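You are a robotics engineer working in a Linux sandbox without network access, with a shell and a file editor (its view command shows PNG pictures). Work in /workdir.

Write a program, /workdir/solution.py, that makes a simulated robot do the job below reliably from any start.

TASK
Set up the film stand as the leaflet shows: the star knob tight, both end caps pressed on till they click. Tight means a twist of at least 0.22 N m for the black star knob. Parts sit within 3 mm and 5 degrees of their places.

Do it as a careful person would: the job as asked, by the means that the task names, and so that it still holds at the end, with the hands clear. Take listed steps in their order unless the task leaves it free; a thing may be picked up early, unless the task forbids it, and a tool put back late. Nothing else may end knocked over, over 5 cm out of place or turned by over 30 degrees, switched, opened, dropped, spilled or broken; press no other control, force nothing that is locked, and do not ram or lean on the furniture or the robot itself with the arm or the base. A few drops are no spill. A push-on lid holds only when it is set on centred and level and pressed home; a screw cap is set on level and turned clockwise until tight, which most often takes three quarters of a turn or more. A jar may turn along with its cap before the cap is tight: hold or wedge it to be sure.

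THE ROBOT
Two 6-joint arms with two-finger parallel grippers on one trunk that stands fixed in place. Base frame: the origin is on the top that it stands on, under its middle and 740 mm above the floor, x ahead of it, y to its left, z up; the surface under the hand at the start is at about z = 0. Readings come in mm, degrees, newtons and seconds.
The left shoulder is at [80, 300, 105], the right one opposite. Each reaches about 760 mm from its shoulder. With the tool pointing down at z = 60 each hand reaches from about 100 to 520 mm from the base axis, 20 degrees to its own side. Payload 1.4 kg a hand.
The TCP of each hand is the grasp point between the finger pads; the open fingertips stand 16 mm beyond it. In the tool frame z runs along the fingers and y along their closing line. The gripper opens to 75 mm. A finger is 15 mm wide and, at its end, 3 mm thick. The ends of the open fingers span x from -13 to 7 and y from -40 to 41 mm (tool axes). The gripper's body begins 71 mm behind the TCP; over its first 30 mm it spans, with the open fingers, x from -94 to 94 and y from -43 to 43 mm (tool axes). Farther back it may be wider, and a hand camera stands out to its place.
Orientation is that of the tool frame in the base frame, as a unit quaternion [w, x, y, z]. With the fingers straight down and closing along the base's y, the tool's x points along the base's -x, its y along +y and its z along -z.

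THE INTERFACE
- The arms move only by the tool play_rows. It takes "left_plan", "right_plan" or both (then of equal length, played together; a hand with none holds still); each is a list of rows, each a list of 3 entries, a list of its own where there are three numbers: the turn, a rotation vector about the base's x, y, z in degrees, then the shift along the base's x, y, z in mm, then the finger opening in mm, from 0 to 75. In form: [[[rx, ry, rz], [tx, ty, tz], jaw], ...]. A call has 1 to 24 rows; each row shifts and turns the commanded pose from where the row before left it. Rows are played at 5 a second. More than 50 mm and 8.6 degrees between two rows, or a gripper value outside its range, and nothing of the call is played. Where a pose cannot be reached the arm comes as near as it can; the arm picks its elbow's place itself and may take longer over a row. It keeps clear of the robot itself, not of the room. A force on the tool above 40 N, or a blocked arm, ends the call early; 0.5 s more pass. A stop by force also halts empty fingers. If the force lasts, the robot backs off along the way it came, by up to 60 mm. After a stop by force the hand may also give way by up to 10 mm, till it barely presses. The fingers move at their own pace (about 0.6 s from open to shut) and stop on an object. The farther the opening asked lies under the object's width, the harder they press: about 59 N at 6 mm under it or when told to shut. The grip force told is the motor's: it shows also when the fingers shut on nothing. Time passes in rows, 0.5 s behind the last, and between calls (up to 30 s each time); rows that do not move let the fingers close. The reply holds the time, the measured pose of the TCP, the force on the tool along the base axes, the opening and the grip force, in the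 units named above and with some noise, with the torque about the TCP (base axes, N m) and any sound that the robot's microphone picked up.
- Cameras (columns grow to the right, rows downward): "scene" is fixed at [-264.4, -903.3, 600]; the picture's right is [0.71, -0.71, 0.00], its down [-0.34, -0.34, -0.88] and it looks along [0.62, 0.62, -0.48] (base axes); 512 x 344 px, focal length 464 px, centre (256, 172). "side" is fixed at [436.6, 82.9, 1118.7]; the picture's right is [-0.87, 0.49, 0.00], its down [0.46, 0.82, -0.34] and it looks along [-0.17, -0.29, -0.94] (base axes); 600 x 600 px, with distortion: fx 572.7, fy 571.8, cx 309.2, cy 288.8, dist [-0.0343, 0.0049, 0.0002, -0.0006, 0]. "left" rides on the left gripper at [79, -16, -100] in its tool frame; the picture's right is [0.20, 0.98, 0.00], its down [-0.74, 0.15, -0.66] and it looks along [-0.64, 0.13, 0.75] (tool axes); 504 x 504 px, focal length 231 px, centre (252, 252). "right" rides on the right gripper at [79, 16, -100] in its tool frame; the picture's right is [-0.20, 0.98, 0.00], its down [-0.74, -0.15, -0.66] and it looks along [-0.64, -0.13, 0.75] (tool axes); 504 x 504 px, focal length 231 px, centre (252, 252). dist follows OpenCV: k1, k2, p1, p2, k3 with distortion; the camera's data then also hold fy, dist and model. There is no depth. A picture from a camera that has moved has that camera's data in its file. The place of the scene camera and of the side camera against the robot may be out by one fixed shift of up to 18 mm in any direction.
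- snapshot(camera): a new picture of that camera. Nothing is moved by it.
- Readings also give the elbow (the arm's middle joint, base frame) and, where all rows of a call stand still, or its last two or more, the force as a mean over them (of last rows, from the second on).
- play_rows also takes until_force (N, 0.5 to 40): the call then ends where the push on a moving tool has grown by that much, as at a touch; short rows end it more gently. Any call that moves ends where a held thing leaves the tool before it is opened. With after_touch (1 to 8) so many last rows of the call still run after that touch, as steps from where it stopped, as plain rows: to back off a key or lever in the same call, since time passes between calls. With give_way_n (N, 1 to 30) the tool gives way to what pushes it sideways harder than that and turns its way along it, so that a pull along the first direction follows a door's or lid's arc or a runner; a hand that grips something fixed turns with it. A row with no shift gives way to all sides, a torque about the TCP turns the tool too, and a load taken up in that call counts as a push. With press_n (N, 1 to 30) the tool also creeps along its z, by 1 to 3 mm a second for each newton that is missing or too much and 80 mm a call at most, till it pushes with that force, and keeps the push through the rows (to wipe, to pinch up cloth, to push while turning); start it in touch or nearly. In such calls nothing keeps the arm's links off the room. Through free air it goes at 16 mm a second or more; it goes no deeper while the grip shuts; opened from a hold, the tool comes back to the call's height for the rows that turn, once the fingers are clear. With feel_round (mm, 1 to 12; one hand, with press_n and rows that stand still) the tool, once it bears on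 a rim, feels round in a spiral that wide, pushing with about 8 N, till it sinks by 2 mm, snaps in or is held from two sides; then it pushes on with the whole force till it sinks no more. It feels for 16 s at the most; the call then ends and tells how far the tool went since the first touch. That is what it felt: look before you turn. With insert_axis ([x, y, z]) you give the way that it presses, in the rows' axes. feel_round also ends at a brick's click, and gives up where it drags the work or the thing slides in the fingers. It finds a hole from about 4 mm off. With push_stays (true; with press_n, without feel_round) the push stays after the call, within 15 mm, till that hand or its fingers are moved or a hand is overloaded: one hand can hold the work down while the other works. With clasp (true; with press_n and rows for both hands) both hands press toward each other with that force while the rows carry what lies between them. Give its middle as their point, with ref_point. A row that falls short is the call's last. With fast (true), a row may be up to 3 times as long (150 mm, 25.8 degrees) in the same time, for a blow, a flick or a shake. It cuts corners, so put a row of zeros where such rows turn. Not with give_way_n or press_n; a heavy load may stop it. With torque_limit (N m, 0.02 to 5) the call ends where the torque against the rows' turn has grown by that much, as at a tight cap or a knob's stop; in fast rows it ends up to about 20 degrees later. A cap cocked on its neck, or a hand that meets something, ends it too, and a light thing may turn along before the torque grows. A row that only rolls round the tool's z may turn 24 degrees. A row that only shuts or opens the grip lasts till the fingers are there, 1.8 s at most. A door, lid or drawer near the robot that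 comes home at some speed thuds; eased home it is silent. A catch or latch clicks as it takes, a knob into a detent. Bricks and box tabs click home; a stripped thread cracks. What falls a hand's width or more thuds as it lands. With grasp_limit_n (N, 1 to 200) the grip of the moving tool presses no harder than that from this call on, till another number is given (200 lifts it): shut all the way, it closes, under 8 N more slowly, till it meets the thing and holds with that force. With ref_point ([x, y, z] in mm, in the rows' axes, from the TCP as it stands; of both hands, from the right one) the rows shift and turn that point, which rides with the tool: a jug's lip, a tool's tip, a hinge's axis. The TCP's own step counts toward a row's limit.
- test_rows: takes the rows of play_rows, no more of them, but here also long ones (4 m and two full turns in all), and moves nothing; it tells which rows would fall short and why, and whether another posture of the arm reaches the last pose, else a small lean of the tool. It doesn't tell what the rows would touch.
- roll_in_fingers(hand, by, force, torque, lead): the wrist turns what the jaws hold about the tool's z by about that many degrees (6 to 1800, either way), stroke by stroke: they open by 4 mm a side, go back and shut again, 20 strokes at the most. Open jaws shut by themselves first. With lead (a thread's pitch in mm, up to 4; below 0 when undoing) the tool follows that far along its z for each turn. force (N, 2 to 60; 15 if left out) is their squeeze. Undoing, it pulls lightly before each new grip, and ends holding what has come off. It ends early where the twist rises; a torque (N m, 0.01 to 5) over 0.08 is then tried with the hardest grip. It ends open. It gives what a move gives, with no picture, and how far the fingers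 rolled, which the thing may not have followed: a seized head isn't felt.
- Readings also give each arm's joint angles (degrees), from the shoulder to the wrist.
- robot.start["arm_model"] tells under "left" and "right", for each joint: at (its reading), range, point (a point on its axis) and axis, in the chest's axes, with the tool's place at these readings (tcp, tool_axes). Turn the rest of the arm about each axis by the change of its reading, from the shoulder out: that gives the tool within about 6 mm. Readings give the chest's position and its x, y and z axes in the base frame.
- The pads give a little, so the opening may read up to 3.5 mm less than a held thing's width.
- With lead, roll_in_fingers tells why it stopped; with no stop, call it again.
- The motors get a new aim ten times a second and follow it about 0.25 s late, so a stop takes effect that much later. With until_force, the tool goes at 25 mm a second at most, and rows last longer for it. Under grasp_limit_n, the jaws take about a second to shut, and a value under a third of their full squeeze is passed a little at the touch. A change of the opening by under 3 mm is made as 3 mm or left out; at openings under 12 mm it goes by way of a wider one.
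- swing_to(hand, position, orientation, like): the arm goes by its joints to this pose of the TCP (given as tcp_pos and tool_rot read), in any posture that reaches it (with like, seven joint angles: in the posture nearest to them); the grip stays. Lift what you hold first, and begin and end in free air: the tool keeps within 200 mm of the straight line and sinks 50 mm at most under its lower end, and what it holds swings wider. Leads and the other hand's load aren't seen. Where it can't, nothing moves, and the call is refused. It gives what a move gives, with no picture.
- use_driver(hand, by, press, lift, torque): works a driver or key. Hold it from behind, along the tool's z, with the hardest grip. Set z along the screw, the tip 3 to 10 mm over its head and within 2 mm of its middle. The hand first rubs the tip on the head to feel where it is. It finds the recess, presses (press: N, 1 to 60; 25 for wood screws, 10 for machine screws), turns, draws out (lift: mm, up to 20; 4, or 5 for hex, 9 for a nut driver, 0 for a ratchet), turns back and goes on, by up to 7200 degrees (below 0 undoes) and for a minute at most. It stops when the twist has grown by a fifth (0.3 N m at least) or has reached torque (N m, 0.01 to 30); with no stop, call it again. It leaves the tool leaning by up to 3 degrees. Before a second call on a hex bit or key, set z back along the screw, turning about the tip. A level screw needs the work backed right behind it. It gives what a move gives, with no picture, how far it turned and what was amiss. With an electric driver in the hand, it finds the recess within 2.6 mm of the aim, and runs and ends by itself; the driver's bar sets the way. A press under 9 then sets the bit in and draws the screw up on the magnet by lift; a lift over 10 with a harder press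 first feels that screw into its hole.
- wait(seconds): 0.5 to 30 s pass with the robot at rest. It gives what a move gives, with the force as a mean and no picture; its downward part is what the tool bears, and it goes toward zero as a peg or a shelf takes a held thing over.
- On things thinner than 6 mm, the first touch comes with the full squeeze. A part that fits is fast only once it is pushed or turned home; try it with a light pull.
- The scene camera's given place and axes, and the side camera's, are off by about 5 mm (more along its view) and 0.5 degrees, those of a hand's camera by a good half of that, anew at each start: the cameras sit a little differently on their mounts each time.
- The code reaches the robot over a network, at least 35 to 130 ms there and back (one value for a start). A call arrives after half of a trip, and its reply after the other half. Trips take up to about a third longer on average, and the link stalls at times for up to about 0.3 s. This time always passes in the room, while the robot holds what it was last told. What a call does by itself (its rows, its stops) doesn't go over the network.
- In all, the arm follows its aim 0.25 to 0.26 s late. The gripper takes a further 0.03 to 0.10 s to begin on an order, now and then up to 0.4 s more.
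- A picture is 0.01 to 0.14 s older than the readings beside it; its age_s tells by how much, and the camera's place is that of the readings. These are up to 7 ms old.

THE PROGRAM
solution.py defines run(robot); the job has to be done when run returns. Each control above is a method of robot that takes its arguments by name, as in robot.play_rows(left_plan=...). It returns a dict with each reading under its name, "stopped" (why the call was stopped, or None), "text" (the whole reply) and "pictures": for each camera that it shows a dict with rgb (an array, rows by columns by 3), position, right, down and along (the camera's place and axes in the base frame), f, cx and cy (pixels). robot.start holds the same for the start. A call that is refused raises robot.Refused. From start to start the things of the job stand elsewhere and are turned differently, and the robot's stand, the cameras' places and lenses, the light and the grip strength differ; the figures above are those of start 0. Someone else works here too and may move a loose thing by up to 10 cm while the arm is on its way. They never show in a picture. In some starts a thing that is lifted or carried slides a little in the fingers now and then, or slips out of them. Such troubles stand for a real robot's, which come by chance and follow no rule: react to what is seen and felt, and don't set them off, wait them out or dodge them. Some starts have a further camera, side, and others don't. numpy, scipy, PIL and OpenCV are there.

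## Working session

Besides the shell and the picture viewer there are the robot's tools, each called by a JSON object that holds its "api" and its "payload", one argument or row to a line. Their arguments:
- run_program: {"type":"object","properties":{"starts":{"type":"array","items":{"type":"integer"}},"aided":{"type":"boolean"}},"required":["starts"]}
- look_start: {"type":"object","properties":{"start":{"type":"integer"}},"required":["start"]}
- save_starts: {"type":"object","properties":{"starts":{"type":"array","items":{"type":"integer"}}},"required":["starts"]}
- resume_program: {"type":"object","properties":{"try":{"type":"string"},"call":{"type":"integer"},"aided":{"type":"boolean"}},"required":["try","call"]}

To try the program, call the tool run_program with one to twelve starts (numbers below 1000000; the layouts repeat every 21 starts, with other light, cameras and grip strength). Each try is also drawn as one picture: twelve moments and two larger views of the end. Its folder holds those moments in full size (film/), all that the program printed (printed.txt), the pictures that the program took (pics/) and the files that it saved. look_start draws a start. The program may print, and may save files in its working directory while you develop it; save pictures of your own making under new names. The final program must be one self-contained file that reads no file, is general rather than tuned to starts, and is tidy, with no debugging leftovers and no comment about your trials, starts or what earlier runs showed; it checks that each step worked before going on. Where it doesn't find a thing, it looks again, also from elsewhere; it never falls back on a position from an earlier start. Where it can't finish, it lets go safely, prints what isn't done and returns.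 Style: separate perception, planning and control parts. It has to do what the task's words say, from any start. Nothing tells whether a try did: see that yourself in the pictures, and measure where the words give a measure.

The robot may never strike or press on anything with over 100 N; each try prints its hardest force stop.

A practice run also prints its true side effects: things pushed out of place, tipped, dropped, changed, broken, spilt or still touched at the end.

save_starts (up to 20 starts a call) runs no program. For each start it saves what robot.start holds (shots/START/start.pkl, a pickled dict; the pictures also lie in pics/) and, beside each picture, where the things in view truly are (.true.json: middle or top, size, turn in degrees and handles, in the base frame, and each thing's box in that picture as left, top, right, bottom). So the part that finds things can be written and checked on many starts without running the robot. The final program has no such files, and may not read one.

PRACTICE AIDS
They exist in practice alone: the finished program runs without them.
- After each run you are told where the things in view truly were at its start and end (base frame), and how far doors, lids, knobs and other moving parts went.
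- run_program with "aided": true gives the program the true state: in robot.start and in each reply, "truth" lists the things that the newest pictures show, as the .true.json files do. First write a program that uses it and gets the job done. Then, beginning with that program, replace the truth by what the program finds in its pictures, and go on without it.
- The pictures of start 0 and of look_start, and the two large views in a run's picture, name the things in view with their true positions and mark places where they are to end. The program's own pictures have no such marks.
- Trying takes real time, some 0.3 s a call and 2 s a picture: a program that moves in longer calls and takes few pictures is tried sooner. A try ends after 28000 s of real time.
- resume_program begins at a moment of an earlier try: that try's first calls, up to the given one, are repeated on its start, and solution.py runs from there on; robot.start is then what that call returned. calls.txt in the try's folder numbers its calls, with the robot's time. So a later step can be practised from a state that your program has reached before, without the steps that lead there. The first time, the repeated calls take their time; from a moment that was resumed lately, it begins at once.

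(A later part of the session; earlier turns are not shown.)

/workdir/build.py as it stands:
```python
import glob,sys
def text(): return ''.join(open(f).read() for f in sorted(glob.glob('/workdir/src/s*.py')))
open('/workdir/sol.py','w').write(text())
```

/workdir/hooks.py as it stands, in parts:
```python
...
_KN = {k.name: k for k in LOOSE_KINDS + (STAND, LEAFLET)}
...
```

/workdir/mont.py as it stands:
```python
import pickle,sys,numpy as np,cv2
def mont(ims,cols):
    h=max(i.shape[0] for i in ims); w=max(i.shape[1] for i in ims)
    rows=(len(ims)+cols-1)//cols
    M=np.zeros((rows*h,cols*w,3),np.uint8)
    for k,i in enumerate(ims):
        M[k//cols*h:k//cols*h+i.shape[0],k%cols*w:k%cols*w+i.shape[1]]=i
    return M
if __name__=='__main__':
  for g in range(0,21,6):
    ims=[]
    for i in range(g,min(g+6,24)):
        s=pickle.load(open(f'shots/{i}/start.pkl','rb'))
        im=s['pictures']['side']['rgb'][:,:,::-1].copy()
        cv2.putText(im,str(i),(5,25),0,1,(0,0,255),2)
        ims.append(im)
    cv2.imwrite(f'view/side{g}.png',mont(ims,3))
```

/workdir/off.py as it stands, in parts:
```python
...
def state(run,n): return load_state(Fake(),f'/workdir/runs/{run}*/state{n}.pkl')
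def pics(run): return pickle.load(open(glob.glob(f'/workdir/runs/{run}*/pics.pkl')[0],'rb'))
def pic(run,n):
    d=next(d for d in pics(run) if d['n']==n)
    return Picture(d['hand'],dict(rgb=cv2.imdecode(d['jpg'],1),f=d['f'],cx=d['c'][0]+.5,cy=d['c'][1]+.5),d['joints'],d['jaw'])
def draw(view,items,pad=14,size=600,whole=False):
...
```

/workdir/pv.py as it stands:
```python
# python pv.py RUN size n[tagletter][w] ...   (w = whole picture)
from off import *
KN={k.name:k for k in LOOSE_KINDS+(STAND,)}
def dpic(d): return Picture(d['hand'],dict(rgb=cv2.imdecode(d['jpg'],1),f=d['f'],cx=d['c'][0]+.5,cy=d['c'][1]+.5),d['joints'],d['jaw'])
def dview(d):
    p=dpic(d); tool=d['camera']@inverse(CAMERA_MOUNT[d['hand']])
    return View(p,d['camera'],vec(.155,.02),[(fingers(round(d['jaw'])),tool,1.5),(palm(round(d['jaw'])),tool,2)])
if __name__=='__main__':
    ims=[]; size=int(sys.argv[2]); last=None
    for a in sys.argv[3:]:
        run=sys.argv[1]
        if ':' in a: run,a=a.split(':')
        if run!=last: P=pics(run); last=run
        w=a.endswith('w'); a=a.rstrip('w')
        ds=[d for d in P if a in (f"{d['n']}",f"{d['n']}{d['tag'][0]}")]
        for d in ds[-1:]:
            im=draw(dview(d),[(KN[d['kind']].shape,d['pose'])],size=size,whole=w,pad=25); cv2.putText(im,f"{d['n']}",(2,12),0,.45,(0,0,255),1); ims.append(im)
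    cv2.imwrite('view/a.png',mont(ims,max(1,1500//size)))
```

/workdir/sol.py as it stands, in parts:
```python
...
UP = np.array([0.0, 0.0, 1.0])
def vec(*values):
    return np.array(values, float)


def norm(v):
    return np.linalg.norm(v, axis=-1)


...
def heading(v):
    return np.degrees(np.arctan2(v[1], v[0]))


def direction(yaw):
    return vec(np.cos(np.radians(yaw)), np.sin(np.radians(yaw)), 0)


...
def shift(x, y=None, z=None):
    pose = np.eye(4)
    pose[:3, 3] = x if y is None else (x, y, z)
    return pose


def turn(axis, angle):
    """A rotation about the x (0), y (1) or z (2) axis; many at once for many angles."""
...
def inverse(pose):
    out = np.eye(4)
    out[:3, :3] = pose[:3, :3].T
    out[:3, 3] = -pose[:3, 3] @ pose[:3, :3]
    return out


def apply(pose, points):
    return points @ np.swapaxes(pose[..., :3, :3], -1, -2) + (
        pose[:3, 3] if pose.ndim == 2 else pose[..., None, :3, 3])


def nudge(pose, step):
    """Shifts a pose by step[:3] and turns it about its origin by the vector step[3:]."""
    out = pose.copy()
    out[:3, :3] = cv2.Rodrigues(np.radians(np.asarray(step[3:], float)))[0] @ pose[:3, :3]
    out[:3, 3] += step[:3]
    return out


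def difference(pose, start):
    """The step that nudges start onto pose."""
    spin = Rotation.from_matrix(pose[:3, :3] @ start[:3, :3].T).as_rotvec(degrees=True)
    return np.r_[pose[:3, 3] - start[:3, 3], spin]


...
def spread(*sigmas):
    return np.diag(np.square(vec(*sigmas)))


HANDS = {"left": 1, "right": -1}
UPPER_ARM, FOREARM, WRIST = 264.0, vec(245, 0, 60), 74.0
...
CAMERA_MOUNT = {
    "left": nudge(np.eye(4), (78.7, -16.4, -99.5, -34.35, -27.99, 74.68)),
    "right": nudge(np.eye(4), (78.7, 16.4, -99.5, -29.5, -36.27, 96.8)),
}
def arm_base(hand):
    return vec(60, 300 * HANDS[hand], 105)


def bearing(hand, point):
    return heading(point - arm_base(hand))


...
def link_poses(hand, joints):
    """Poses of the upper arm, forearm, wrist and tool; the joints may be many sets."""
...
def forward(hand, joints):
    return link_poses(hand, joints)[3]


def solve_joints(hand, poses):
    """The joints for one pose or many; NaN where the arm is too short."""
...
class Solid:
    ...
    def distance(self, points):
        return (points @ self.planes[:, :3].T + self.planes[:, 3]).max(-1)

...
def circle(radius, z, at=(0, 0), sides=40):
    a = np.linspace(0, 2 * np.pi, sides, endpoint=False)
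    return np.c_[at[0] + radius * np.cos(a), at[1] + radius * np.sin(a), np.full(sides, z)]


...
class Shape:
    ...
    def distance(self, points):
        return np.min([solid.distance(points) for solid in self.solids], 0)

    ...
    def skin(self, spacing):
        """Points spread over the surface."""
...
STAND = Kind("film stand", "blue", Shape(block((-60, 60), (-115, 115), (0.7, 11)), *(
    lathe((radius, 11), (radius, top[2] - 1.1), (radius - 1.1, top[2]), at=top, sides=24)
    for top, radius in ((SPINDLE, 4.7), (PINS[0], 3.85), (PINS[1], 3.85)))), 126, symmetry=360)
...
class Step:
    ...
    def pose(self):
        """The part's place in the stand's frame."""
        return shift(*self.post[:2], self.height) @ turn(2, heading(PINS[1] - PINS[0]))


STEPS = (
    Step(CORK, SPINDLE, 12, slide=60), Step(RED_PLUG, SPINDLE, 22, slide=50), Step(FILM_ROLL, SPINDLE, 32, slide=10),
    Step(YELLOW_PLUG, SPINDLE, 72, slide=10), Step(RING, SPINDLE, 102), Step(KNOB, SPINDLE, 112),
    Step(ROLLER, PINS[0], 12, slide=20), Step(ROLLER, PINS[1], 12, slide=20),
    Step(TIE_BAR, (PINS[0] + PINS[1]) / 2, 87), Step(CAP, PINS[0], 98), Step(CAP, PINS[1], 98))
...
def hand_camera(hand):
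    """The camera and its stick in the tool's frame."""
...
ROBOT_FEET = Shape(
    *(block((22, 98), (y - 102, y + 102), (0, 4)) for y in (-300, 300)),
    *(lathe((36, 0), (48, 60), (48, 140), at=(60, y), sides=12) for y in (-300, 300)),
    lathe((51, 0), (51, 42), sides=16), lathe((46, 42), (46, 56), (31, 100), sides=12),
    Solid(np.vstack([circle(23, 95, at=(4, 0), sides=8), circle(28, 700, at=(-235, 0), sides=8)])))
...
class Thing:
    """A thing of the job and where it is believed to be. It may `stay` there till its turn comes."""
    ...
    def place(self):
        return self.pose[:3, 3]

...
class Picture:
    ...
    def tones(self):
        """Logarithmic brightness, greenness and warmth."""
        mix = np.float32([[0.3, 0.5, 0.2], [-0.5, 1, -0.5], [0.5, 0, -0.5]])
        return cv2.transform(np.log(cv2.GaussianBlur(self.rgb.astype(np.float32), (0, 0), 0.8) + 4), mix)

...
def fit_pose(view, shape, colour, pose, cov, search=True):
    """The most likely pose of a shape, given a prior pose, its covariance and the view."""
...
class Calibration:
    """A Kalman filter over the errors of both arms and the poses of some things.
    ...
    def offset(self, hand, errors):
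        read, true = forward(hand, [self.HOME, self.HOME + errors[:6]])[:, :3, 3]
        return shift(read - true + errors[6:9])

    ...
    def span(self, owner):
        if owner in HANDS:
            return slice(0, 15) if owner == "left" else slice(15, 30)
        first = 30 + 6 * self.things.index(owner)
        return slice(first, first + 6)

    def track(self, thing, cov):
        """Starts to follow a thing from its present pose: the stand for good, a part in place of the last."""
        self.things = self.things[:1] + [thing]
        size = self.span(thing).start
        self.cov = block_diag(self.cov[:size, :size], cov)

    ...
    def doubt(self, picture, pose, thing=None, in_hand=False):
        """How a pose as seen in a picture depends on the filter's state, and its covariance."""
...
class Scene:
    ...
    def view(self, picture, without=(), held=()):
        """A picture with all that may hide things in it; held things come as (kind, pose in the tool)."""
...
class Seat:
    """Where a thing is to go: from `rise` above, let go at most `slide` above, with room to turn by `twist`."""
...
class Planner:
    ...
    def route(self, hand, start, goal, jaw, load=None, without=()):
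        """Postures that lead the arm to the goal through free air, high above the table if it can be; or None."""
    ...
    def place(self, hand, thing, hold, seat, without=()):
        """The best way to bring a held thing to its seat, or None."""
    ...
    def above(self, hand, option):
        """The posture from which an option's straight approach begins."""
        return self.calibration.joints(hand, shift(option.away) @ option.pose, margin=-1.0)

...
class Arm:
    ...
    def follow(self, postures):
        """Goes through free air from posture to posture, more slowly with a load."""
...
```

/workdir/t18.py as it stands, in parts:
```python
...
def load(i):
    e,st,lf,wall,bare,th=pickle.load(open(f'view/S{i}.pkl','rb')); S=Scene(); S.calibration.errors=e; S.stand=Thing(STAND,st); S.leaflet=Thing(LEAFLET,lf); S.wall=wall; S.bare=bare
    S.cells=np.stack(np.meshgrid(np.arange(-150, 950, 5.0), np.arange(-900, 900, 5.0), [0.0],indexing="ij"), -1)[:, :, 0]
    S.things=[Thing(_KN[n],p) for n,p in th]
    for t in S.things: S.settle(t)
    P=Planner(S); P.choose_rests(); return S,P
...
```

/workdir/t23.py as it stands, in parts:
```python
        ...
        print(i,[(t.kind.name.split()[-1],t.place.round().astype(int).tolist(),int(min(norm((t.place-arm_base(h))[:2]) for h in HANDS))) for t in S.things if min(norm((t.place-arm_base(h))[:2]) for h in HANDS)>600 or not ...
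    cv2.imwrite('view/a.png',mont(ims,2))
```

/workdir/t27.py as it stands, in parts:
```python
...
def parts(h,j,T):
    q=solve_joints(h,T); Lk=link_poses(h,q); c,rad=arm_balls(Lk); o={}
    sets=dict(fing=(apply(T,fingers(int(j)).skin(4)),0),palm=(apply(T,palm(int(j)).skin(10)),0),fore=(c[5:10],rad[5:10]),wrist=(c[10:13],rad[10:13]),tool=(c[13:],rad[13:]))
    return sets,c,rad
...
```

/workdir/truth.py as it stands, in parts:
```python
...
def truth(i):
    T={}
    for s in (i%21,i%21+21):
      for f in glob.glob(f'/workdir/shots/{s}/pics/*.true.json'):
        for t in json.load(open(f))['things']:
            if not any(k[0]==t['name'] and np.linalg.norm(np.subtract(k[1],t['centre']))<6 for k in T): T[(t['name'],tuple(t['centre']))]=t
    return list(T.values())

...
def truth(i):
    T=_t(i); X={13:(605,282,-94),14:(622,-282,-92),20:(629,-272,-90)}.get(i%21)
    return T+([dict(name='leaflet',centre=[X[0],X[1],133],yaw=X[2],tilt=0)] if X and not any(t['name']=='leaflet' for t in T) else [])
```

```bash
cd /workdir && cat > t28.py <<'E'
from t27 import *
pts=[];pos=[]
for h,j,T,y,pole,i in X:
    if not pole: continue
    sets,c,rad=parts(h,j,T)
    if not y: pts.append(np.vstack([sets['fing'][0],sets['palm'][0]]))
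    else:
        g=min((ROBOT_FEET.solids[k].distance(p)-w).min() for k in range(2,7) for p,w in sets.values())
        if g>25: pos.append((h,j,T[:3,3].round(),solve_joints(h,T).round(),round(g)))
pts=np.vstack(pts); ims=[]
for z0,z1 in ((0,30),(30,60),(60,90),(90,120),(120,160),(160,220)):
    im=np.full((400,400,3),255,np.uint8); p=pts[(pts[:,2]>z0)&(pts[:,2]<=z1)]
    u=np.c_[200-p[:,1]*1.3,200-p[:,0]*1.3].astype(int).clip(0,399); im[u[:,1],u[:,0]]=0
    for r in (25,50,75): cv2.circle(im,(200,200),int(r*1.3),(0,0,255),1)
    cv2.putText(im,f'{z0}-{z1}',(2,14),0,.5,(255,0,0)); ims.append(im)
cv2.imwrite('view/a.png',mont(ims,3))
for p in pos[::2]: print(*p)
E
python -W ignore t28.py
```

```text
left 59.0 [  9.  10. 255.] [-97.  -9.  85.  85.  10. 106.] 33
left 33.0 [ 45. -31. 159.] [-87.  15.  79.  82.   2.  52.] 35
left 33.0 [ 54. -22. 136.] [-83.  12.  90.  75.  -3.  58.] 29
left 75.0 [106.  17. 120.] [-82.   1. 103.  70.  16.  72.] 61
left 59.0 [ 25.  15. 211.] [-93.  -8.  93.  80.   9.  92.] 37
left 75.0 [ 43.  -8. 174.] [-92.  -1.  94.  73.  13.  70.] 39
left 59.0 [ 45.   9. 207.] [-89.  -8.  94.  78.   8.  86.] 55
left 59.0 [ 77. -46.  89.] [-84.  21.  88.  68.   3.  38.] 32
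left 59.0 [ 71.  32. 155.] [-92.  -9. 106.  74.  22.  90.] 49
left 75.0 [ 26. -28. 190.] [-97.   6.  83.  77.  14.  61.] 31
left 75.0 [ 13. -96. 154.] [-96.  32.  56.  83.   2.  18.] 62
left 59.0 [ 84.  -4. 190.] [-90.  -3.  93.  74.  22.  71.] 71
left 33.0 [  8. 109. 100.] [-107.  -49.  146.   41.    2.    2.] 47
left 59.0 [-21. -88. 154.] [-101.   27.   64.   77.    1.   13.] 38
right 75.0 [ 52.  92. 150.] [ 93.  13.  85.  58. -11. -24.] 54
right 33.0 [101.  81.  87.] [ 89.   5. 113.  30. -18. -26.] 45
right 75.0 [ 17.  37. 203.] [ 93.  12.  73.  83.  -4. -55.] 40
right 75.0 [47. 55. 88.] [ 90.  20.  88.  65.  -4. -32.] 30
right 33.0 [ 41. -92.  98.] [ 92. -40. 142.  42.   6.   8.] 40
right 59.0 [ 10.  79. 183.] [ 95.  26.  58.  85.  -3. -32.] 58
right 33.0 [ 46.  18. 185.] [ 85.   6.  85.  80.   0. -68.] 41
right 59.0 [ 72. -31. 151.] [ 82.  -4. 101.  80.  -7. -93.] 51
right 59.0 [ 93.  13. 165.] [ 92.  -5. 103.  63. -28. -67.] 59
right 75.0 [ 55.  40. 185.] [ 96.  -1.  94.  63. -22. -55.] 39
right 75.0 [ 32.  22. 200.] [ 93.   2.  86.  77. -10. -70.] 45
right 59.0 [105. -58.  41.] [ 76.  -3. 126.  56.  -9. -82.] 47
```

View /workdir/view/a.png

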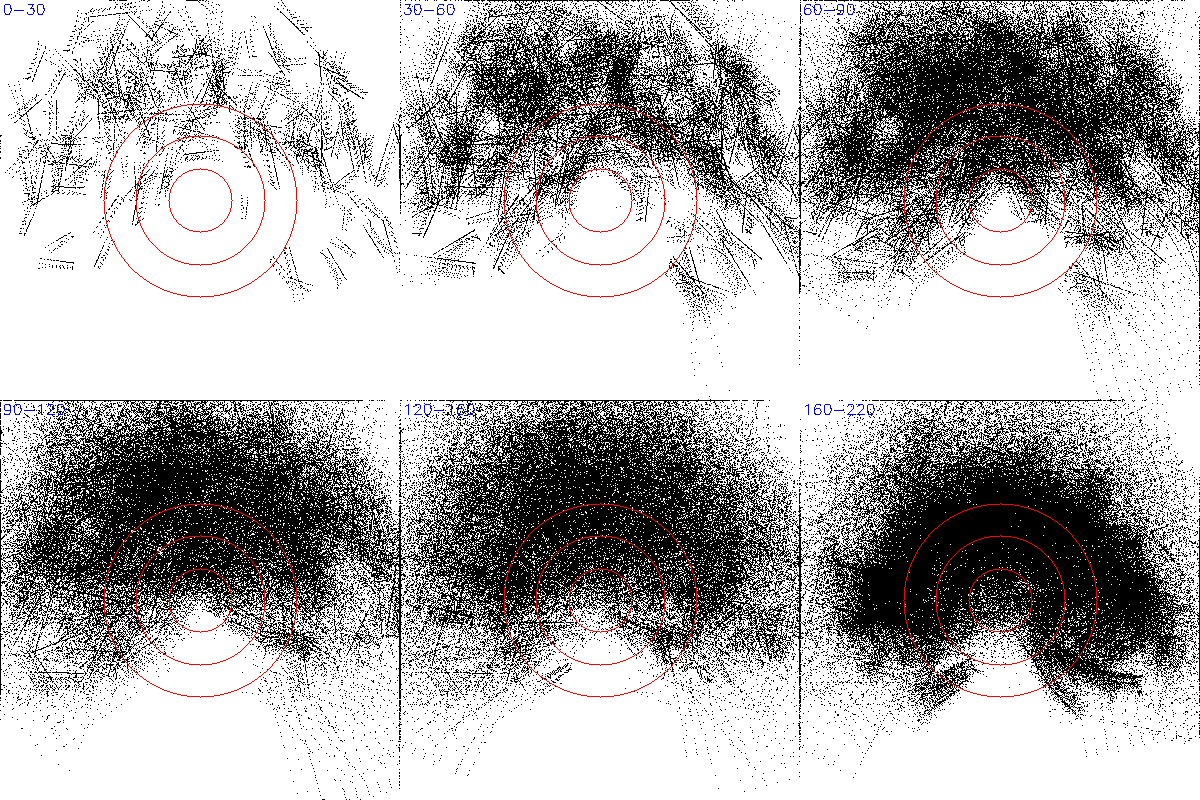

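```bash
cd /workdir && cat > t28.py <<'E'
from t27 import *
from scipy.optimize import minimize
Y=np.array([x[3] for x in X]); POLE=np.array([x[4] for x in X]); R=[]
for h,j,T,y,pole,i in X:
    sets,c,rad=parts(h,j,T); sets['cam']=(apply(T,hand_camera(h).skin(10)),0)
    R.append([min((ROBOT_FEET.solids[k].distance(p)-w).min() for k in range(2,7)) for p,w in sets.values()])
R=np.array(R); g=R.min(1)
for pole in (1,0):
    m=POLE==pole; print('pole' if pole else 'own base')
    for k,n in enumerate('fing palm fore wrist tool cam'.split()):
        a=m&(R.argmin(1)==k)
        if (a&Y).any(): print(n,(a&Y).sum(),'pos',np.percentile(g[a&Y],[5,50,90,100]).round(),'neg',np.percentile(R[m&~Y,k],[0,2,10]).round())
for x,r in zip(X,R):
    if x[3] and r.min()>12: print(x[0],x[1],x[2][:3,3].round(),solve_joints(x[0],x[2]).round(),r.round(),x[4])
E
python -W ignore t28.py | cut -c1-170 | head -70
```

```text
pole
fing 31 pos [-28. -16.  -2.  20.] neg [-29. -20.  -7.]
palm 128 pos [-20. -12.  -3.   2.] neg [-24. -19. -11.]
wrist 34 pos [-20.  -8.  -3.  -1.] neg [-13.  -4.  10.]
cam 71 pos [-19. -13.  -8.   9.] neg [-15.  -8.   8.]
own base
fing 1 pos [46. 46. 46. 46.] neg [-1.  8. 32.]
palm 17 pos [-9.  6. 22. 25.] neg [-6.  0. 15.]
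cam 31 pos [-9. 10. 23. 37.] neg [-5.  4. 15.]
left 33.0 [137. 361. 115.] [ 35. -57. 137.  73.   4.   8.] [ 35.  23. 107. 104.  56.  13.] False
left 33.0 [ 94. 193.  65.] [-87. -36. 142.  72.  -4. -66.] [ 35.  19. 127.  55.  34.  49.] False
left 59.0 [ 47. 177.  64.] [-61. -25. 142.  71. -12.  57.] [ 33.  21. 105.  55.  53.  73.] False
left 75.0 [155. 341.  98.] [ 19. -26. 131.  77.   0.  -9.] [ 46.  48. 154.  82.  66.  51.] False
left 59.0 [109. 411.  98.] [ 65. -38. 135.  70.  -5. -21.] [ 54.  42. 160.  90.  50.  24.] False
right 33.0 [ 116. -214.  119.] [ 61. -56. 136.  73.  -5.  -9.] [ 39.  26. 117. 107.  59.  15.] False
right 59.0 [  20. -371.  114.] [-120.  -46.  134.   80.   -1.   -4.] [ 27.  23. 150. 106.  53.  41.] False
right 75.0 [ 155. -259.  155.] [ 16. -65. 132.  73.   7.   8.] [ 43.  37. 102. 131.  89.  23.] False
right 33.0 [  40. -404.   68.] [-87. -28. 139.  71.  -1.  32.] [ 33.  30. 125.  54.  54.  19.] False
right 33.0 [  44. -182.   66.] [ 91. -34. 141.  67.  -6. -45.] [ 42.  25. 128.  57.  46.  46.] False
right 59.0 [ 157. -261.   76.] [ 19. -33. 138.  70.  -1.  -9.] [ 47.  43. 137.  65.  53.  18.] False
right 75.0 [ 192. -339.   93.] [-16. -34. 134.  66.   4.  16.] [ 70.  56. 156.  86.  64.  19.] False
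right 33.0 [ 184. -332.  121.] [-17. -45. 133.  69.   5.  11.] [ 62.  45. 153. 111.  61.  27.] False
right 33.0 [  18. -208.   70.] [139. -32. 141.  74.  -3.  48.] [ 24.  13. 125.  53.  42.  29.] False
right 33.0 [ 176. -224.   91.] [ 33. -34. 135.  65.  -0.  -1.] [ 79.  61. 153.  83.  61.  16.] False
right 59.0 [   9. -399.   76.] [-112.  -18.  133.   73.   -1.    9.] [ 54.  59. 126.  89.  83.  37.] False
right 75.0 [ 144. -171.  126.] [ 56. -48. 135.  61.   1.   1.] [ 94.  58. 143. 111.  65.  13.] False
right 33.0 [ 43. -76.  46.] [ 86. -40. 156.  22.  15.  16.] [20. 35. 70. 43. 72. 21.] True
right 33.0 [  -7. -394.  133.] [-141.  -57.  135.   73.   19.   37.] [ 40.  29. 117. 115.  70.  14.] False
right 33.0 [  98. -412.  142.] [-84. -59. 134.  71.  14.  20.] [ 47.  38.  77. 122.  79.  18.] False
```

```bash
cd /workdir && cat > t29.py <<'E'
from off import *
ims=[]
for run,st,n in (('035_start44',182,185),('035_start44',196,201),('035_start41',88,90)):
    J,_=state(run,st); S=J.scene; p=pic(run,n); d=next(d for d in pics(run) if d['n']==n); t=Thing(_KN[d['kind']],d['pose']); S.things=[x for x in S.things if x.kind is not t.kind]
    S.calibration.track(t,spread(6,6,.3,.1,.1,4 if t.shows_yaw else .1)); v=S.view(p); rows,cov=S.calibration.doubt(p,t.pose,t)
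    for c in (cov,cov+spread(0,0,0,0,0,20)):
        f=fit_pose(v,t.kind.shape,t.kind.colour,t.pose,c); print(f.support,f.tint,f.count,difference(f.pose,t.pose),np.sqrt(np.diag(cov)))
        im=draw(v,[(t.kind.shape,f.pose)],size=480); ims.append((255*(im/255.)**.6).astype(np.uint8))
cv2.imwrite('view/a.png',mont(ims,3))
E
python -W ignore t29.py
```

```text
Traceback (most recent call last):
  File "/workdir/t29.py", line 4, in <module>
    J,_=state(run,st); S=J.scene; p=pic(run,n); d=next(d for d in pics(run) if d['n']==n); t=Thing(_KN[d['kind']],d['pose']); S.things=[x for x in S.things if x.kind is not t.kind]
                                                                                                   ^^^
NameError: name '_KN' is not defined
```

View /workdir/view/a.png

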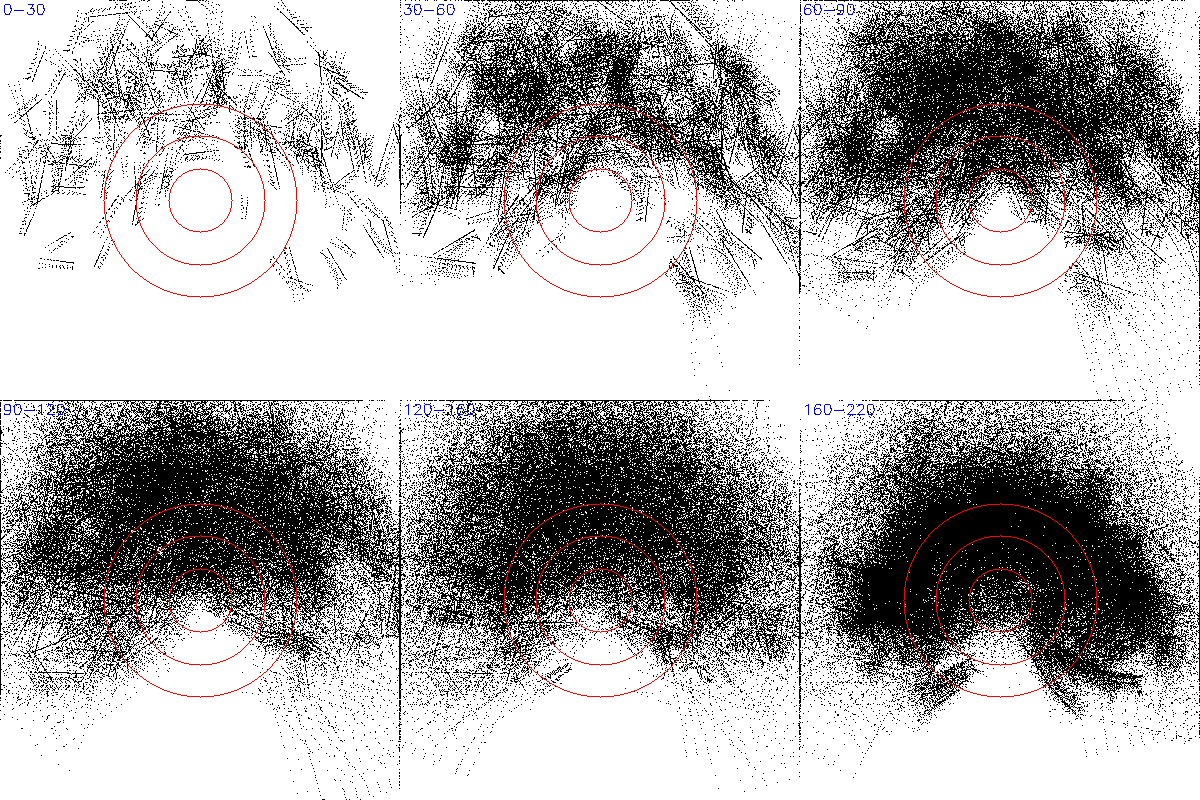

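```bash
cd /workdir && echo "KN=_KN" >> off.py && sed -i 's/_KN/KN/' t29.py && python -W ignore t29.py
```

```text
0.45121951219512196 1.0 82 [-11.35   1.29   0.76  -0.08   0.11  -2.28] [6.26 6.39 0.45 0.24 0.21 4.01]
0.4634146341463415 0.9977030158042908 82 [-11.61   1.15   0.65  -0.05   0.09  -3.24] [6.26 6.39 0.45 0.24 0.21 4.01]
0.34523809523809523 0.9989699125289917 84 [-13.32   5.47   0.58  -0.09   0.07  -0.03] [6.24 6.35 0.45 0.24 0.21 4.01]
0.35294117647058826 0.9991973638534546 85 [-13.3    5.51   0.58  -0.09   0.07   0.18] [6.24 6.35 0.45 0.24 0.21 4.01]
0.3825136612021858 0.8216939568519592 183 [ 4.27  8.46  1.31  0.03 -0.14 -0.04] [6.4  6.32 0.65 0.23 0.21 0.34]
0.7103825136612022 0.8196576237678528 183 [ 2.79  4.31  3.82  0.56 -0.01 13.  ] [6.4  6.32 0.65 0.23 0.21 0.34]
```

View /workdir/view/a.png

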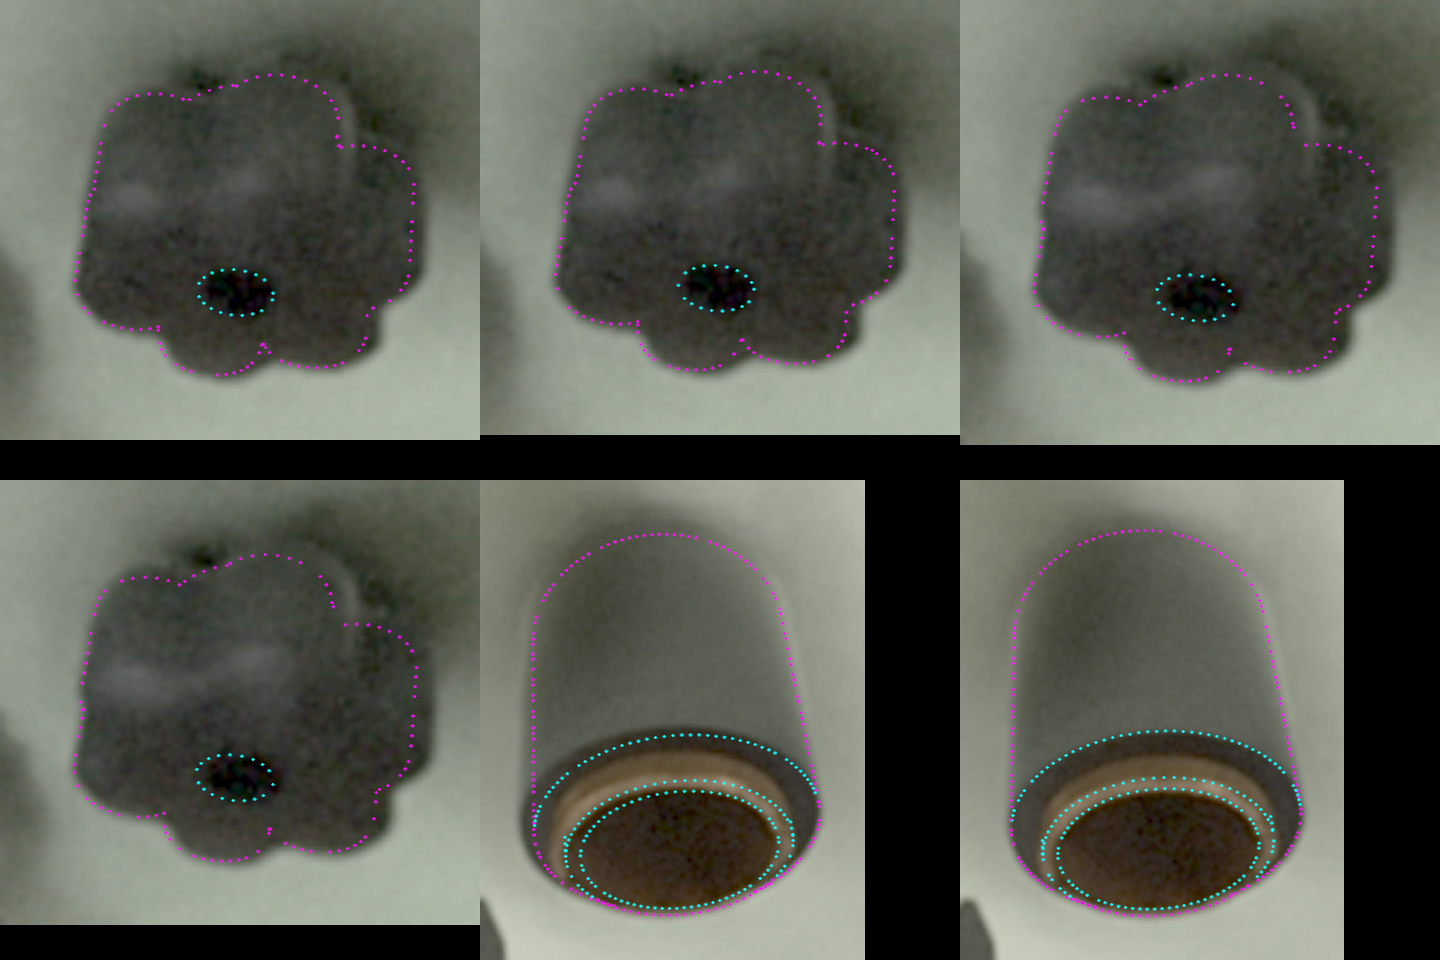

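```bash
cd /workdir && cat > t30.py <<'E'
from pv import *
import off; off.L=lambda *a:None
for run in sys.argv[1:]:
    P=pics(run); st=sorted(int(f.split('state')[-1][:-4]) for f in glob.glob(f'runs/{run}/state*.pkl'))[0]; J,_=state(run,st); S=J.scene; o=[]; last=None
    for d in P:
        if d['tag']=='obs' and d['kind']!='film stand' and d['pose'][2,2]>.9 and last!=(d['kind'],d['n']-2):
            last=(d['kind'],d['n']); v=dview(d); v.table_tone=S.tones[d['hand']]; k=KN[d['kind']]; p=d['pose'].copy(); z0=12*round(p[2,3]/12); p[2,3]=z0
            f=fit_pose(v,k.shape,k.colour,p,spread(6,6,5,.3,.3,4))
            if f.support>.6 and k.name[:5] not in('green',): o.append((d['hand'][0],round(d['joints'][0]),round(d['joints'][2]),k.name.split()[-1][:4],round(f.pose[2,3]-z0,1)))
    print(run[4:],'stand bearing',[round(bearing(h,S.stand.place)) for h in HANDS],' '.join(f'{h}{b},e{e},{n}:{z}' for h,b,e,n,z in sorted(o)))
E
python -W ignore t30.py 035_start43 035_start44 035_start47 035_start45 035_start50 035_start41 033_start7 033_start9 033_start19 033_start12
```

```text
start43 stand bearing [-30, 54] l-75,e98,knob:2.1 l-36,e123,roll:0.7 l-36,e132,bar:-0.7 l-10,e48,roll:-0.2 l2,e70,plug:0.4 l3,e60,ring:1.6 l5,e123,disc:0.1 l23,e68,plug:0.5 r92,e132,roll:0.8
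start44 stand bearing [-30, 54] l-91,e94,knob:2.9 l-91,e94,knob:3.1 l-91,e94,knob:3.2 l-91,e94,knob:3.9 l-85,e78,knob:5.8 l-85,e78,knob:6.0 l-85,e78,knob:6.4 l-85,e79,knob:5.9 l-32,e76,roll:1.9 l-2,e121,plug:-0.3 l3,e90,disc:-0.5 l9,e83,roll:-1.2 l10,e59,ring:1.4 l13,e40,roll:1.6 l22,e98,plug:0.1 l33,e51,ring:4.9
start47 stand bearing [-19, 59] l-79,e71,roll:5.7 l-78,e108,roll:3.6 l-62,e129,knob:0.8 l-9,e85,roll:0.6 l-6,e34,roll:0.6 l-4,e39,plug:0.1 l9,e49,ring:-0.1 l11,e76,roll:-3.6 l11,e129,bar:-1.4 l19,e109,plug:0.5 l31,e53,disc:1.2
start45 stand bearing [-54, 28] l-56,e131,roll:0.2 r-17,e80,bar:-7.1 r-10,e44,roll:-1.6 r1,e37,knob:-2.1 r7,e67,roll:-1.5 r46,e125,plug:-0.9 r65,e77,plug:2.9 r77,e77,ring:2.9 r82,e87,roll:3.3 r93,e131,disc:2.4
start50 stand bearing [-37, 61] l-78,e135,bar:2.2 l-58,e68,roll:3.5 l-32,e130,roll:1.3 l-29,e71,knob:0.4 l-20,e54,ring:-1.4 l-11,e50,disc:-0.2 l-2,e48,disc:-0.3 l2,e120,roll:-1.5 l10,e76,plug:-0.8 l16,e53,plug:1.3 r124,e136,knob:4.3
start41 stand bearing [-61, 8] r-46,e137,bar:-3.2 r-38,e51,knob:-0.7 r-23,e56,roll:-0.7 r7,e112,roll:-0.5 r20,e56,plug:-1.9 r38,e43,ring:-0.3 r47,e101,disc:1.2 r66,e91,roll:1.2 r68,e53,roll:5.4 r70,e48,roll:3.3 r79,e119,plug:2.9
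start7 stand bearing [-19, 58] l-78,e83,roll:5.0 l-77,e92,knob:8.0 l-74,e106,roll:4.0 l-70,e92,knob:5.9 l-60,e122,bar:-1.8 l-28,e134,disc:0.8 l-10,e46,ring:-1.9 l10,e59,plug:1.4 l28,e123,roll:0.3 l30,e124,roll:0.3 l31,e95,plug:1.1
start9 stand bearing [-27, 60] l-104,e134,bar:-0.9 l-88,e80,knob:5.3 l-83,e128,roll:-0.3 l-78,e100,plug:5.2 l-54,e103,roll:2.7 l-26,e131,roll:-0.8 l4,e98,ring:-1.4 l10,e52,plug:0.0 l12,e39,plug:0.2 l26,e109,disc:0.2
start19 stand bearing [-22, 54] l-78,e109,plug:3.3 l-73,e50,knob:3.8 l-70,e107,plug:1.7 l-33,e63,roll:0.5 l-19,e50,roll:-1.2 l-15,e82,roll:1.4 l-1,e60,plug:1.0 l0,e125,ring:-0.4 l15,e58,plug:0.9 l16,e54,disc:0.0 l18,e92,roll:-0.1 r19,e125,bar:-0.5
start12 stand bearing [-30, 54] l-65,e69,roll:2.3 l-54,e62,knob:2.1 l-38,e57,roll:0.0 l-20,e41,plug:-1.1 l-20,e139,bar:-4.6 l-7,e119,plug:0.3 l-5,e58,disc:0.3 l19,e45,roll:0.6 l19,e109,ring:2.2 r22,e115,knob:-2.3
```

```bash
cd /workdir && cat truth.py | head -30; ls runs/035_start44 | head -30; cat runs/035_start44/*.json 2>/dev/null | head -c 600; cat > t31.py <<'E'
# collect camera-relative poses of things (wide priors) with truth
from pv import *
import off; off.L=lambda *a:None
from truth import truth
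out={}
for run in sys.argv[1:]:
    i=int(run.split('start')[1])%21; TR=truth(i); P=pics(run); st=sorted(int(f.split('state')[-1][:-4]) for f in glob.glob(f'runs/{run}/state*.pkl')); J,_=state(run,st[0]); S=J.scene; o=[]; seen=set()
    for d in P:
        if d['tag']!='obs' or d['pose'][2,2]<.9: continue
        k=KN[d['kind']]; v=dview(d); v.table_tone=S.tones[d['hand']]; p=d['pose']
        if k is STAND:
            key=(d['hand'],tuple(np.round(d['joints']/8)))
            if key in seen: continue
            seen.add(key); c=None
            if d['n']>st[0]:
                Jn,_=state(run,max(s for s in st if s<=d['n'])); a=Jn.arms[d['hand']]
                v=Jn.scene.view(v.picture,[Jn.scene.stand],[(a.load.thing.kind,a.load.pose)] if a.load else []); v.camera=d['camera']
            f=fit_pose(v,k.shape,k.colour,p,spread(2,2,2,.7,.7,.7))
        else:
            c=min((t['centre'] for t in TR if t['name']==k.name),key=lambda c:norm(vec(*c)[:2]-p[:2,3]))
            if norm(vec(*c)[:2]-p[:2,3])>14: continue
            f=fit_pose(v,k.shape,k.colour,p,spread(5,5,5,2,2,4 if k.symmetry else .01))
        if f.support>.62 and f.count>40: o.append(dict(hand=d['hand'],joints=d['joints'],kind=k.name,camera=d['camera'],pose=f.pose,cov=f.cov,centre=c,n=d['n']))
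    out[run]=dict(obs=o,errors=state(run,st[-1])[0].calibration.errors,stand=S.stand.pose); print(run,len(o),flush=True)
pickle.dump(out,open(f'view/ba_{sys.argv[1]}.pkl','wb'))
E
export OMP_NUM_THREADS=1; python -W ignore t31.py 035_start43 035_start44 035_start47 035_start45 035_start50 & python -W ignore t31.py 035_start41 033_start7 033_start9 033_start19 033_start12; wait
```

```text
import json,glob,numpy as np
def truth(i):
    T={}
    for s in (i%21,i%21+21):
      for f in glob.glob(f'/workdir/shots/{s}/pics/*.true.json'):
        for t in json.load(open(f))['things']:
            if not any(k[0]==t['name'] and np.linalg.norm(np.subtract(k[1],t['centre']))<6 for k in T): T[(t['name'],tuple(t['centre']))]=t
    return list(T.values())

_t=truth
def truth(i):
    T=_t(i); X={13:(605,282,-94),14:(622,-282,-92),20:(629,-272,-90)}.get(i%21)
    return T+([dict(name='leaflet',centre=[X[0],X[1],133],yaw=X[2],tilt=0)] if X and not any(t['name']=='leaflet' for t in T) else [])
calls.txt
film
film.png
log.txt
pics
pics.pkl
printed.txt
solution.py
state101.pkl
state108.pkl
state121.pkl
state132.pkl
state139.pkl
state150.pkl
state157.pkl
state161.pkl
state162.pkl
state171.pkl
state182.pkl
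state186.pkl
state196.pkl
state202.pkl
state212.pkl
state218.pkl
state228.pkl
state234.pkl
state244.pkl
state52.pkl
state59.pkl
state72.pkl
035_start41 45
035_start43 44
035_start44 38
033_start7 45
035_start47 40
033_start9 44
035_start45 43
033_start19 43
035_start50 43
033_start12 44
```

```bash
cd /workdir && cat > t32.py <<'E'
from off import *
D={}
for f in glob.glob('view/ba_*.pkl'): D.update(pickle.load(open(f,'rb')))
C=Calibration()
def grav(hand,q):
    U,F,W,T=link_poses(hand,q); com=[(apply(U,vec(0,0,150)),1.2),(apply(F,vec(130,0,55)),1.0),(apply(W,vec(0,0,30)),.6),(apply(T,vec(-44,0,-100)),.8)]
    o=[]
    for k,(p,ax) in enumerate(((U[:3,3],U[:3,1]),(F[:3,3],U[:3,1]),(apply(F,FOREARM),U[:3,1]),(W[:3,3],W[:3,0]))):
        o.append(sum(np.cross(c-p,vec(0,0,-m*9.8e-3))@ax for c,m in com[min(k,3):]))
    return np.array(o)
NAMES=['baseRx','baseRy','oriX','oriY','oriZ','sag2','sag3','sag4','sag5']+[f'gear{i+1}' for i in range(6)]+['toolx','tooly','toolz','radial','tangent','sin1z','cos1z','sin1->q2','cos1->q2','sin1->q4','cos1->q4','sin1->q5','cos1->q5','depth']
def cam(hand,q,e,s):
    m=HANDS[hand]; dq=np.zeros(6); dq[1:5]+=s[5:9]*grav(hand,q); dq+=s[9:15]*(q-C.HOME)/100; sn,cs=np.sin(np.radians(q[0]))*m,np.cos(np.radians(q[0]))-1
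    dq[1]+=s[22]*sn+s[23]*cs; dq[3]+=s[24]*sn+s[25]*cs; dq[4]+=m*(s[26]*sn+s[27]*cs)
    T=forward(hand,q+e[:6]+dq); B=shift(arm_base(hand)); T=B@turn(0,s[0]*m)@turn(1,s[1])@inverse(B)@T
    T=nudge(T,np.r_[direction(q[0])*s[18]+direction(q[0]+90)*s[19]*m+UP*(s[20]*sn+s[21]*cs),s[2]*m,s[3],s[4]*m])@shift(s[15],s[16]*m,s[17])
    return C.offset(hand,e)@T@nudge(CAMERA_MOUNT[hand],e[9:])
NS=len(NAMES); blocks=[]
for run,R in D.items():
    A=[];Bs=[];b=[];meta=[]
    for o in R['obs']:
        h=o['hand']; seen=inverse(o['camera'])@o['pose']; e0=R['errors'][h]; q=o['joints']
        def W(e,s):
            z=seen.copy(); z[:3,3]*=1+s[28]/100; return cam(h,q,e,s)@z
        w0=W(e0,np.zeros(NS))
        if o['centre'] is None: true=R['stand'].copy(); true=shift(*true[:2,3],0)@turn(2,heading(true[:,0])); fl=spread(.3,.3,.4,.15,.15,.15)
        else: true=shift(*o['centre'][:2],o['centre'][2]-KN[o['kind']].height/2)@turn(2,heading(w0[:,0])); fl=spread(.6,.6,.8,.8,.8,100)
        r=difference(w0,true); Je=np.array([difference(W(e0+d*.01,np.zeros(NS)),w0)*100 for d in np.eye(15)]).T; Js=np.array([difference(W(e0,d*.01),w0)*100 for d in np.eye(NS)]).T
        a=np.zeros((6,33)); a[:,C.span(h)]=Je
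        if o['centre'] is None: a[[0,1,5],[30,31,32]]=-1
        Lw=np.linalg.inv(np.linalg.cholesky(o['cov']*2+fl)); A.append(Lw@a); Bs.append(Lw@Js); b.append(-Lw@r); meta.append((h,q,o['kind'],r))
    sig=np.r_[np.sqrt(np.diag(C.ARM_ERRORS))*np.r_[[2]*9,[.4]*6],np.sqrt(np.diag(C.ARM_ERRORS))*np.r_[[2]*9,[.4]*6],10,10,3]; e=np.r_[R['errors']['left'],R['errors']['right'],0,0,0]; e[9:15]=e[24:30]=0
    A=np.vstack(A+[np.diag(1/sig)]); Bs=np.vstack(Bs+[np.zeros((33,NS))]); b=np.r_[np.concatenate(b),-e/sig]
    Pi=np.linalg.pinv(A); blocks.append((Bs-A@(Pi@Bs),b-A@(Pi@b),run,Pi,Bs,b,meta))
X=np.vstack([x[0] for x in blocks]); y=np.concatenate([x[1] for x in blocks]); sel=[]; print('n',len(y),'chi2',y@y)
for it in range(7):
    res=[]
    for k in range(NS):
        if k in sel: continue
        c=np.linalg.lstsq(X[:,sel+[k]],y,rcond=None)[0]; res.append((round(((y-X[:,sel+[k]]@c)**2).sum()),NAMES[k],k,c.round(2)))
    res.sort(key=lambda r:r[0]); sel.append(res[0][2]); print(res[0][0],[NAMES[k] for k in sel],res[0][3],' next:',[(r[0],r[1]) for r in res[1:4]])
E
python -W ignore t32.py
```

```text
n 2904 chi2 5564.24387378765
3003 ['baseRy'] [-1.04]  next: [(4283, 'cos1->q2'), (4633, 'cos1z'), (4907, 'oriY')]
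2847 ['baseRy', 'gear4'] [-1.04 -0.92]  next: [(2855, 'toolz'), (2881, 'sag2'), (2892, 'gear2')]
2717 ['baseRy', 'gear4', 'sag5'] [-1.03 -1.28  1.56]  next: [(2718, 'gear5'), (2795, 'toolz'), (2804, 'sag2')]
2673 ['baseRy', 'gear4', 'sag5', 'sag2'] [-1.01 -1.06  1.57  0.02]  next: [(2674, 'gear2'), (2679, 'gear3'), (2686, 'sin1->q2')]
2601 ['baseRy', 'gear4', 'sag5', 'sag2', 'cos1->q5'] [-1.03 -1.02  1.61  0.03  0.27]  next: [(2616, 'sin1->q5'), (2630, 'gear1'), (2647, 'oriZ')]
2567 ['baseRy', 'gear4', 'sag5', 'sag2', 'cos1->q5', 'cos1z'] [-1.14 -1.03  1.62  0.03  0.33 -1.41]  next: [(2574, 'cos1->q2'), (2583, 'oriZ'), (2583, 'gear1')]
2549 ['baseRy', 'gear4', 'sag5', 'sag2', 'cos1->q5', 'cos1z', 'sin1->q5'] [-1.18 -1.    1.6   0.03  0.23 -1.63  0.15]  next: [(2550, 'gear1'), (2556, 'oriZ'), (2560, 'sin1->q4')]
```

```bash
cd /workdir && cat >> t32.py <<'E'
tot=0
for Xr,yr,run,Pi,Bs,b,meta in blocks:
    hand=np.r_[np.repeat([m[0]=='left' for m in meta],6),[0]*33]; cols=[Bs[:,k]*(hand==h)*(np.arange(len(b))<len(b)-33) for h in (1,0) for k in (0,1)]
    A=np.linalg.pinv(Pi); F=np.c_[A,np.array(cols).T]; F=np.vstack([F,np.c_[np.zeros((4,33)),np.eye(4)/2]]); bb=np.r_[b-Bs[:,12]*-1.2-Bs[:,8]*1.5,0,0,0,0]
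    c=np.linalg.lstsq(F,bb,rcond=None)[0]; sd=np.sqrt(np.diag(np.linalg.inv(F.T@F))); tot+=((F@c-bb)**2).sum(); e=D[run]['errors']
    print(run,'L',c[33:35],'R',c[35:],'sd',sd[33:],'| L',(e['left']+c[:15])[:9].round(1),'R',(e['right']+c[15:30])[:9].round(1))
print(tot)
E
python -W ignore t32.py | tail -11
```

```text
035_start41 L [ 0.08 -0.58] R [ 0.03 -0.96] sd [0.36 0.24 0.04 0.08] | L [-0.8  0.2  0.2  1.1  1.1 -3.2  0.5 -2.  -0.1] R [ 0.3  1.  -0.8  1.1 -1.1  0.2  1.2  0.1 -4.6]
033_start7 L [-0.11 -1.36] R [ 0.11 -0.87] sd [0.05 0.08 0.34 0.22] | L [-0.1  1.2 -0.5  1.8  1.1 -1.9 -1.  -0.6 -6.6] R [ 2.3  0.5  0.5  2.7 -2.1  0.6 -0.1  5.3 -2.5]
033_start9 L [ 0.03 -1.08] R [ 0.07 -0.91] sd [0.06 0.09 0.23 0.15] | L [ 0.1  1.  -0.2 -1.4 -0.1  0.5  2.3  1.2 -6.9] R [ 0.2  0.9 -0.9  0.4 -1.6 -0.5 -0.5 -3.4 -2.4]
033_start19 L [-0.   -0.78] R [ 0.08 -0.84] sd [0.06 0.11 0.24 0.22] | L [ 0.1  0.7 -0.7  1.2 -0.  -2.4  0.9  2.1 -3.4] R [-0.3  1.1 -1.7  1.3 -0.4  0.2 -1.2 -1.7 -3.8]
033_start12 L [-0.22 -1.21] R [ 0.88 -0.99] sd [0.06 0.1  0.25 0.22] | L [-0.8  1.5 -0.8  0.1  2.5  3.1  2.5 -0.8 -7.2] R [ 1.3  0.6 -1.2  4.2 -2.2  2.   1.1  0.1 -2.5]
035_start43 L [-0.16 -1.23] R [ 0.82 -0.83] sd [0.06 0.12 0.2  0.13] | L [-0.6  1.3 -1.   3.9  2.3  0.4 -0.9  0.8 -5.4] R [-0.5  0.8 -1.   1.   1.2 -3.6  1.  -1.4 -0.8]
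035_start44 L [-0.21 -0.9 ] R [ 0.22 -0.91] sd [0.05 0.07 0.34 0.25] | L [-0.3  1.1 -0.1  3.4  1.5  1.4  1.7 -0.9 -6. ] R [ 1.1  0.5  0.4  2.2 -1.8 -0.3 -0.3 -0.5 -1.4]
035_start47 L [-0.1  -1.41] R [-0.02 -0.78] sd [0.05 0.1  0.35 0.24] | L [ 0.1  1.3 -0.8 -3.1 -0.7 -2.1  1.6  0.3 -8.2] R [ 0.7  0.1  0.  -0.8 -0.3 -0.2 -0.5  1.5 -1.3]
035_start45 L [ 0.62 -0.27] R [ 0.17 -1.01] sd [0.22 0.16 0.06 0.09] | L [-0.7  0.4 -1.9 -1.6  0.7  0.1  1.3  2.6  0.4] R [-0.5  1.3 -0.5  3.2  1.4 -4.9  0.2  1.6 -4.4]
035_start50 L [ 0.01 -1.36] R [-0.14 -1.46] sd [0.06 0.1  0.24 0.15] | L [ 0.5  1.3 -0.7 -2.2 -1.8  0.5  0.3 -0.3 -6.9] R [ 0.   0.5  0.4 -0.9 -0.5  1.1 -1.7 -0.8 -5.2]
2501.1662186156154
```

```bash
cd /workdir
sed -n 99,108p runs/035_start41/calls.txt | cut -c1-420; sed -n 160,163p runs/035_start44/calls.txt | cut -c1-420; cat > t33.py <<'E'
from off import *
J,_=state('035_start41',100); a=J.arms['right']; S=J.scene; P=J.planner
seat=Seat(S.stand.pose@STEPS[2].pose,105,10,0,32); pl=P.place('right',a.load.thing,inverse(a.load.pose),seat); g=P.above('right',pl); r=P.route('right',a.joints,g,0,a.load); print(a.joints,r)
class R:
    Refused=KeyError
    def play_rows(s,**k): print(np.array([x[0]+x[1] for x in k['right_plan']]).round(1)); raise KeyError
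a.robot=R()
try: a.follow(r)
except Exception as e: pass
E
python -W ignore t33.py
```

```text
99 172.9 s play_rows
100 175.0 s play_rows
101 179.8 s play_rows
102 183.8 s play_rows
103 186.1 s play_rows
104 187.4 s play_rows
105 187.5 s snapshot
106 188.6 s play_rows
107 189.9 s play_rows
108 191.9 s play_rows
160 272.6 s play_rows
161 275.8 s play_rows
162 279.2 s play_rows
163 283.3 s play_rows
[ 69.09  47.27  46.17  65.   -11.23 -29.86] [array([ 69.09,  25.59,  58.72,  71.3 ,  -7.86, -29.86]), array([17.37, -1.34, 95.25, 61.38,  1.11, -0.23])]
[[  0.7   0.4   0.2  -6.4 -11.4  22. ]
 [  0.7   0.4   0.3  -7.  -12.7  21.2]
 [  0.8   0.4   0.3  -7.5 -14.   20.2]
 [  0.8   0.4   0.3  -7.9 -15.2  19.1]
 [  0.8   0.4   0.3  -8.4 -16.3  17.9]
 [  0.    0.    0.    0.    0.    0. ]
 [ -0.3  -0.2  -1.5  21.5 -17.2   0.7]
 [ -0.3  -0.1  -1.5  20.3 -18.6   0.4]
 [ -0.3  -0.1  -1.5  18.9 -20.    0.2]
 [ -0.3  -0.1  -1.5  17.5 -21.3  -0.1]
 [ -0.3  -0.1  -1.6  15.8 -22.5  -0.4]
 [ -0.3  -0.1  -1.6  14.1 -23.7  -0.7]
 [ -0.3  -0.1  -1.6  12.3 -24.6  -1. ]
 [ -0.3  -0.1  -1.6  10.3 -25.5  -1.4]
 [ -0.3  -0.1  -1.7   8.3 -26.2  -1.8]
 [ -0.3  -0.2  -1.7   6.2 -26.8  -2.2]
 [ -0.3  -0.2  -1.7   3.9 -27.1  -2.6]
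 [ -0.3  -0.2  -1.8   1.7 -27.3  -3.1]
 [ -0.3  -0.2  -1.8  -0.7 -27.3  -3.6]
 [  0.    0.    0.    0.    0.    0. ]]
[100 0s] SETBACK a move of the right arm was refused ()
```

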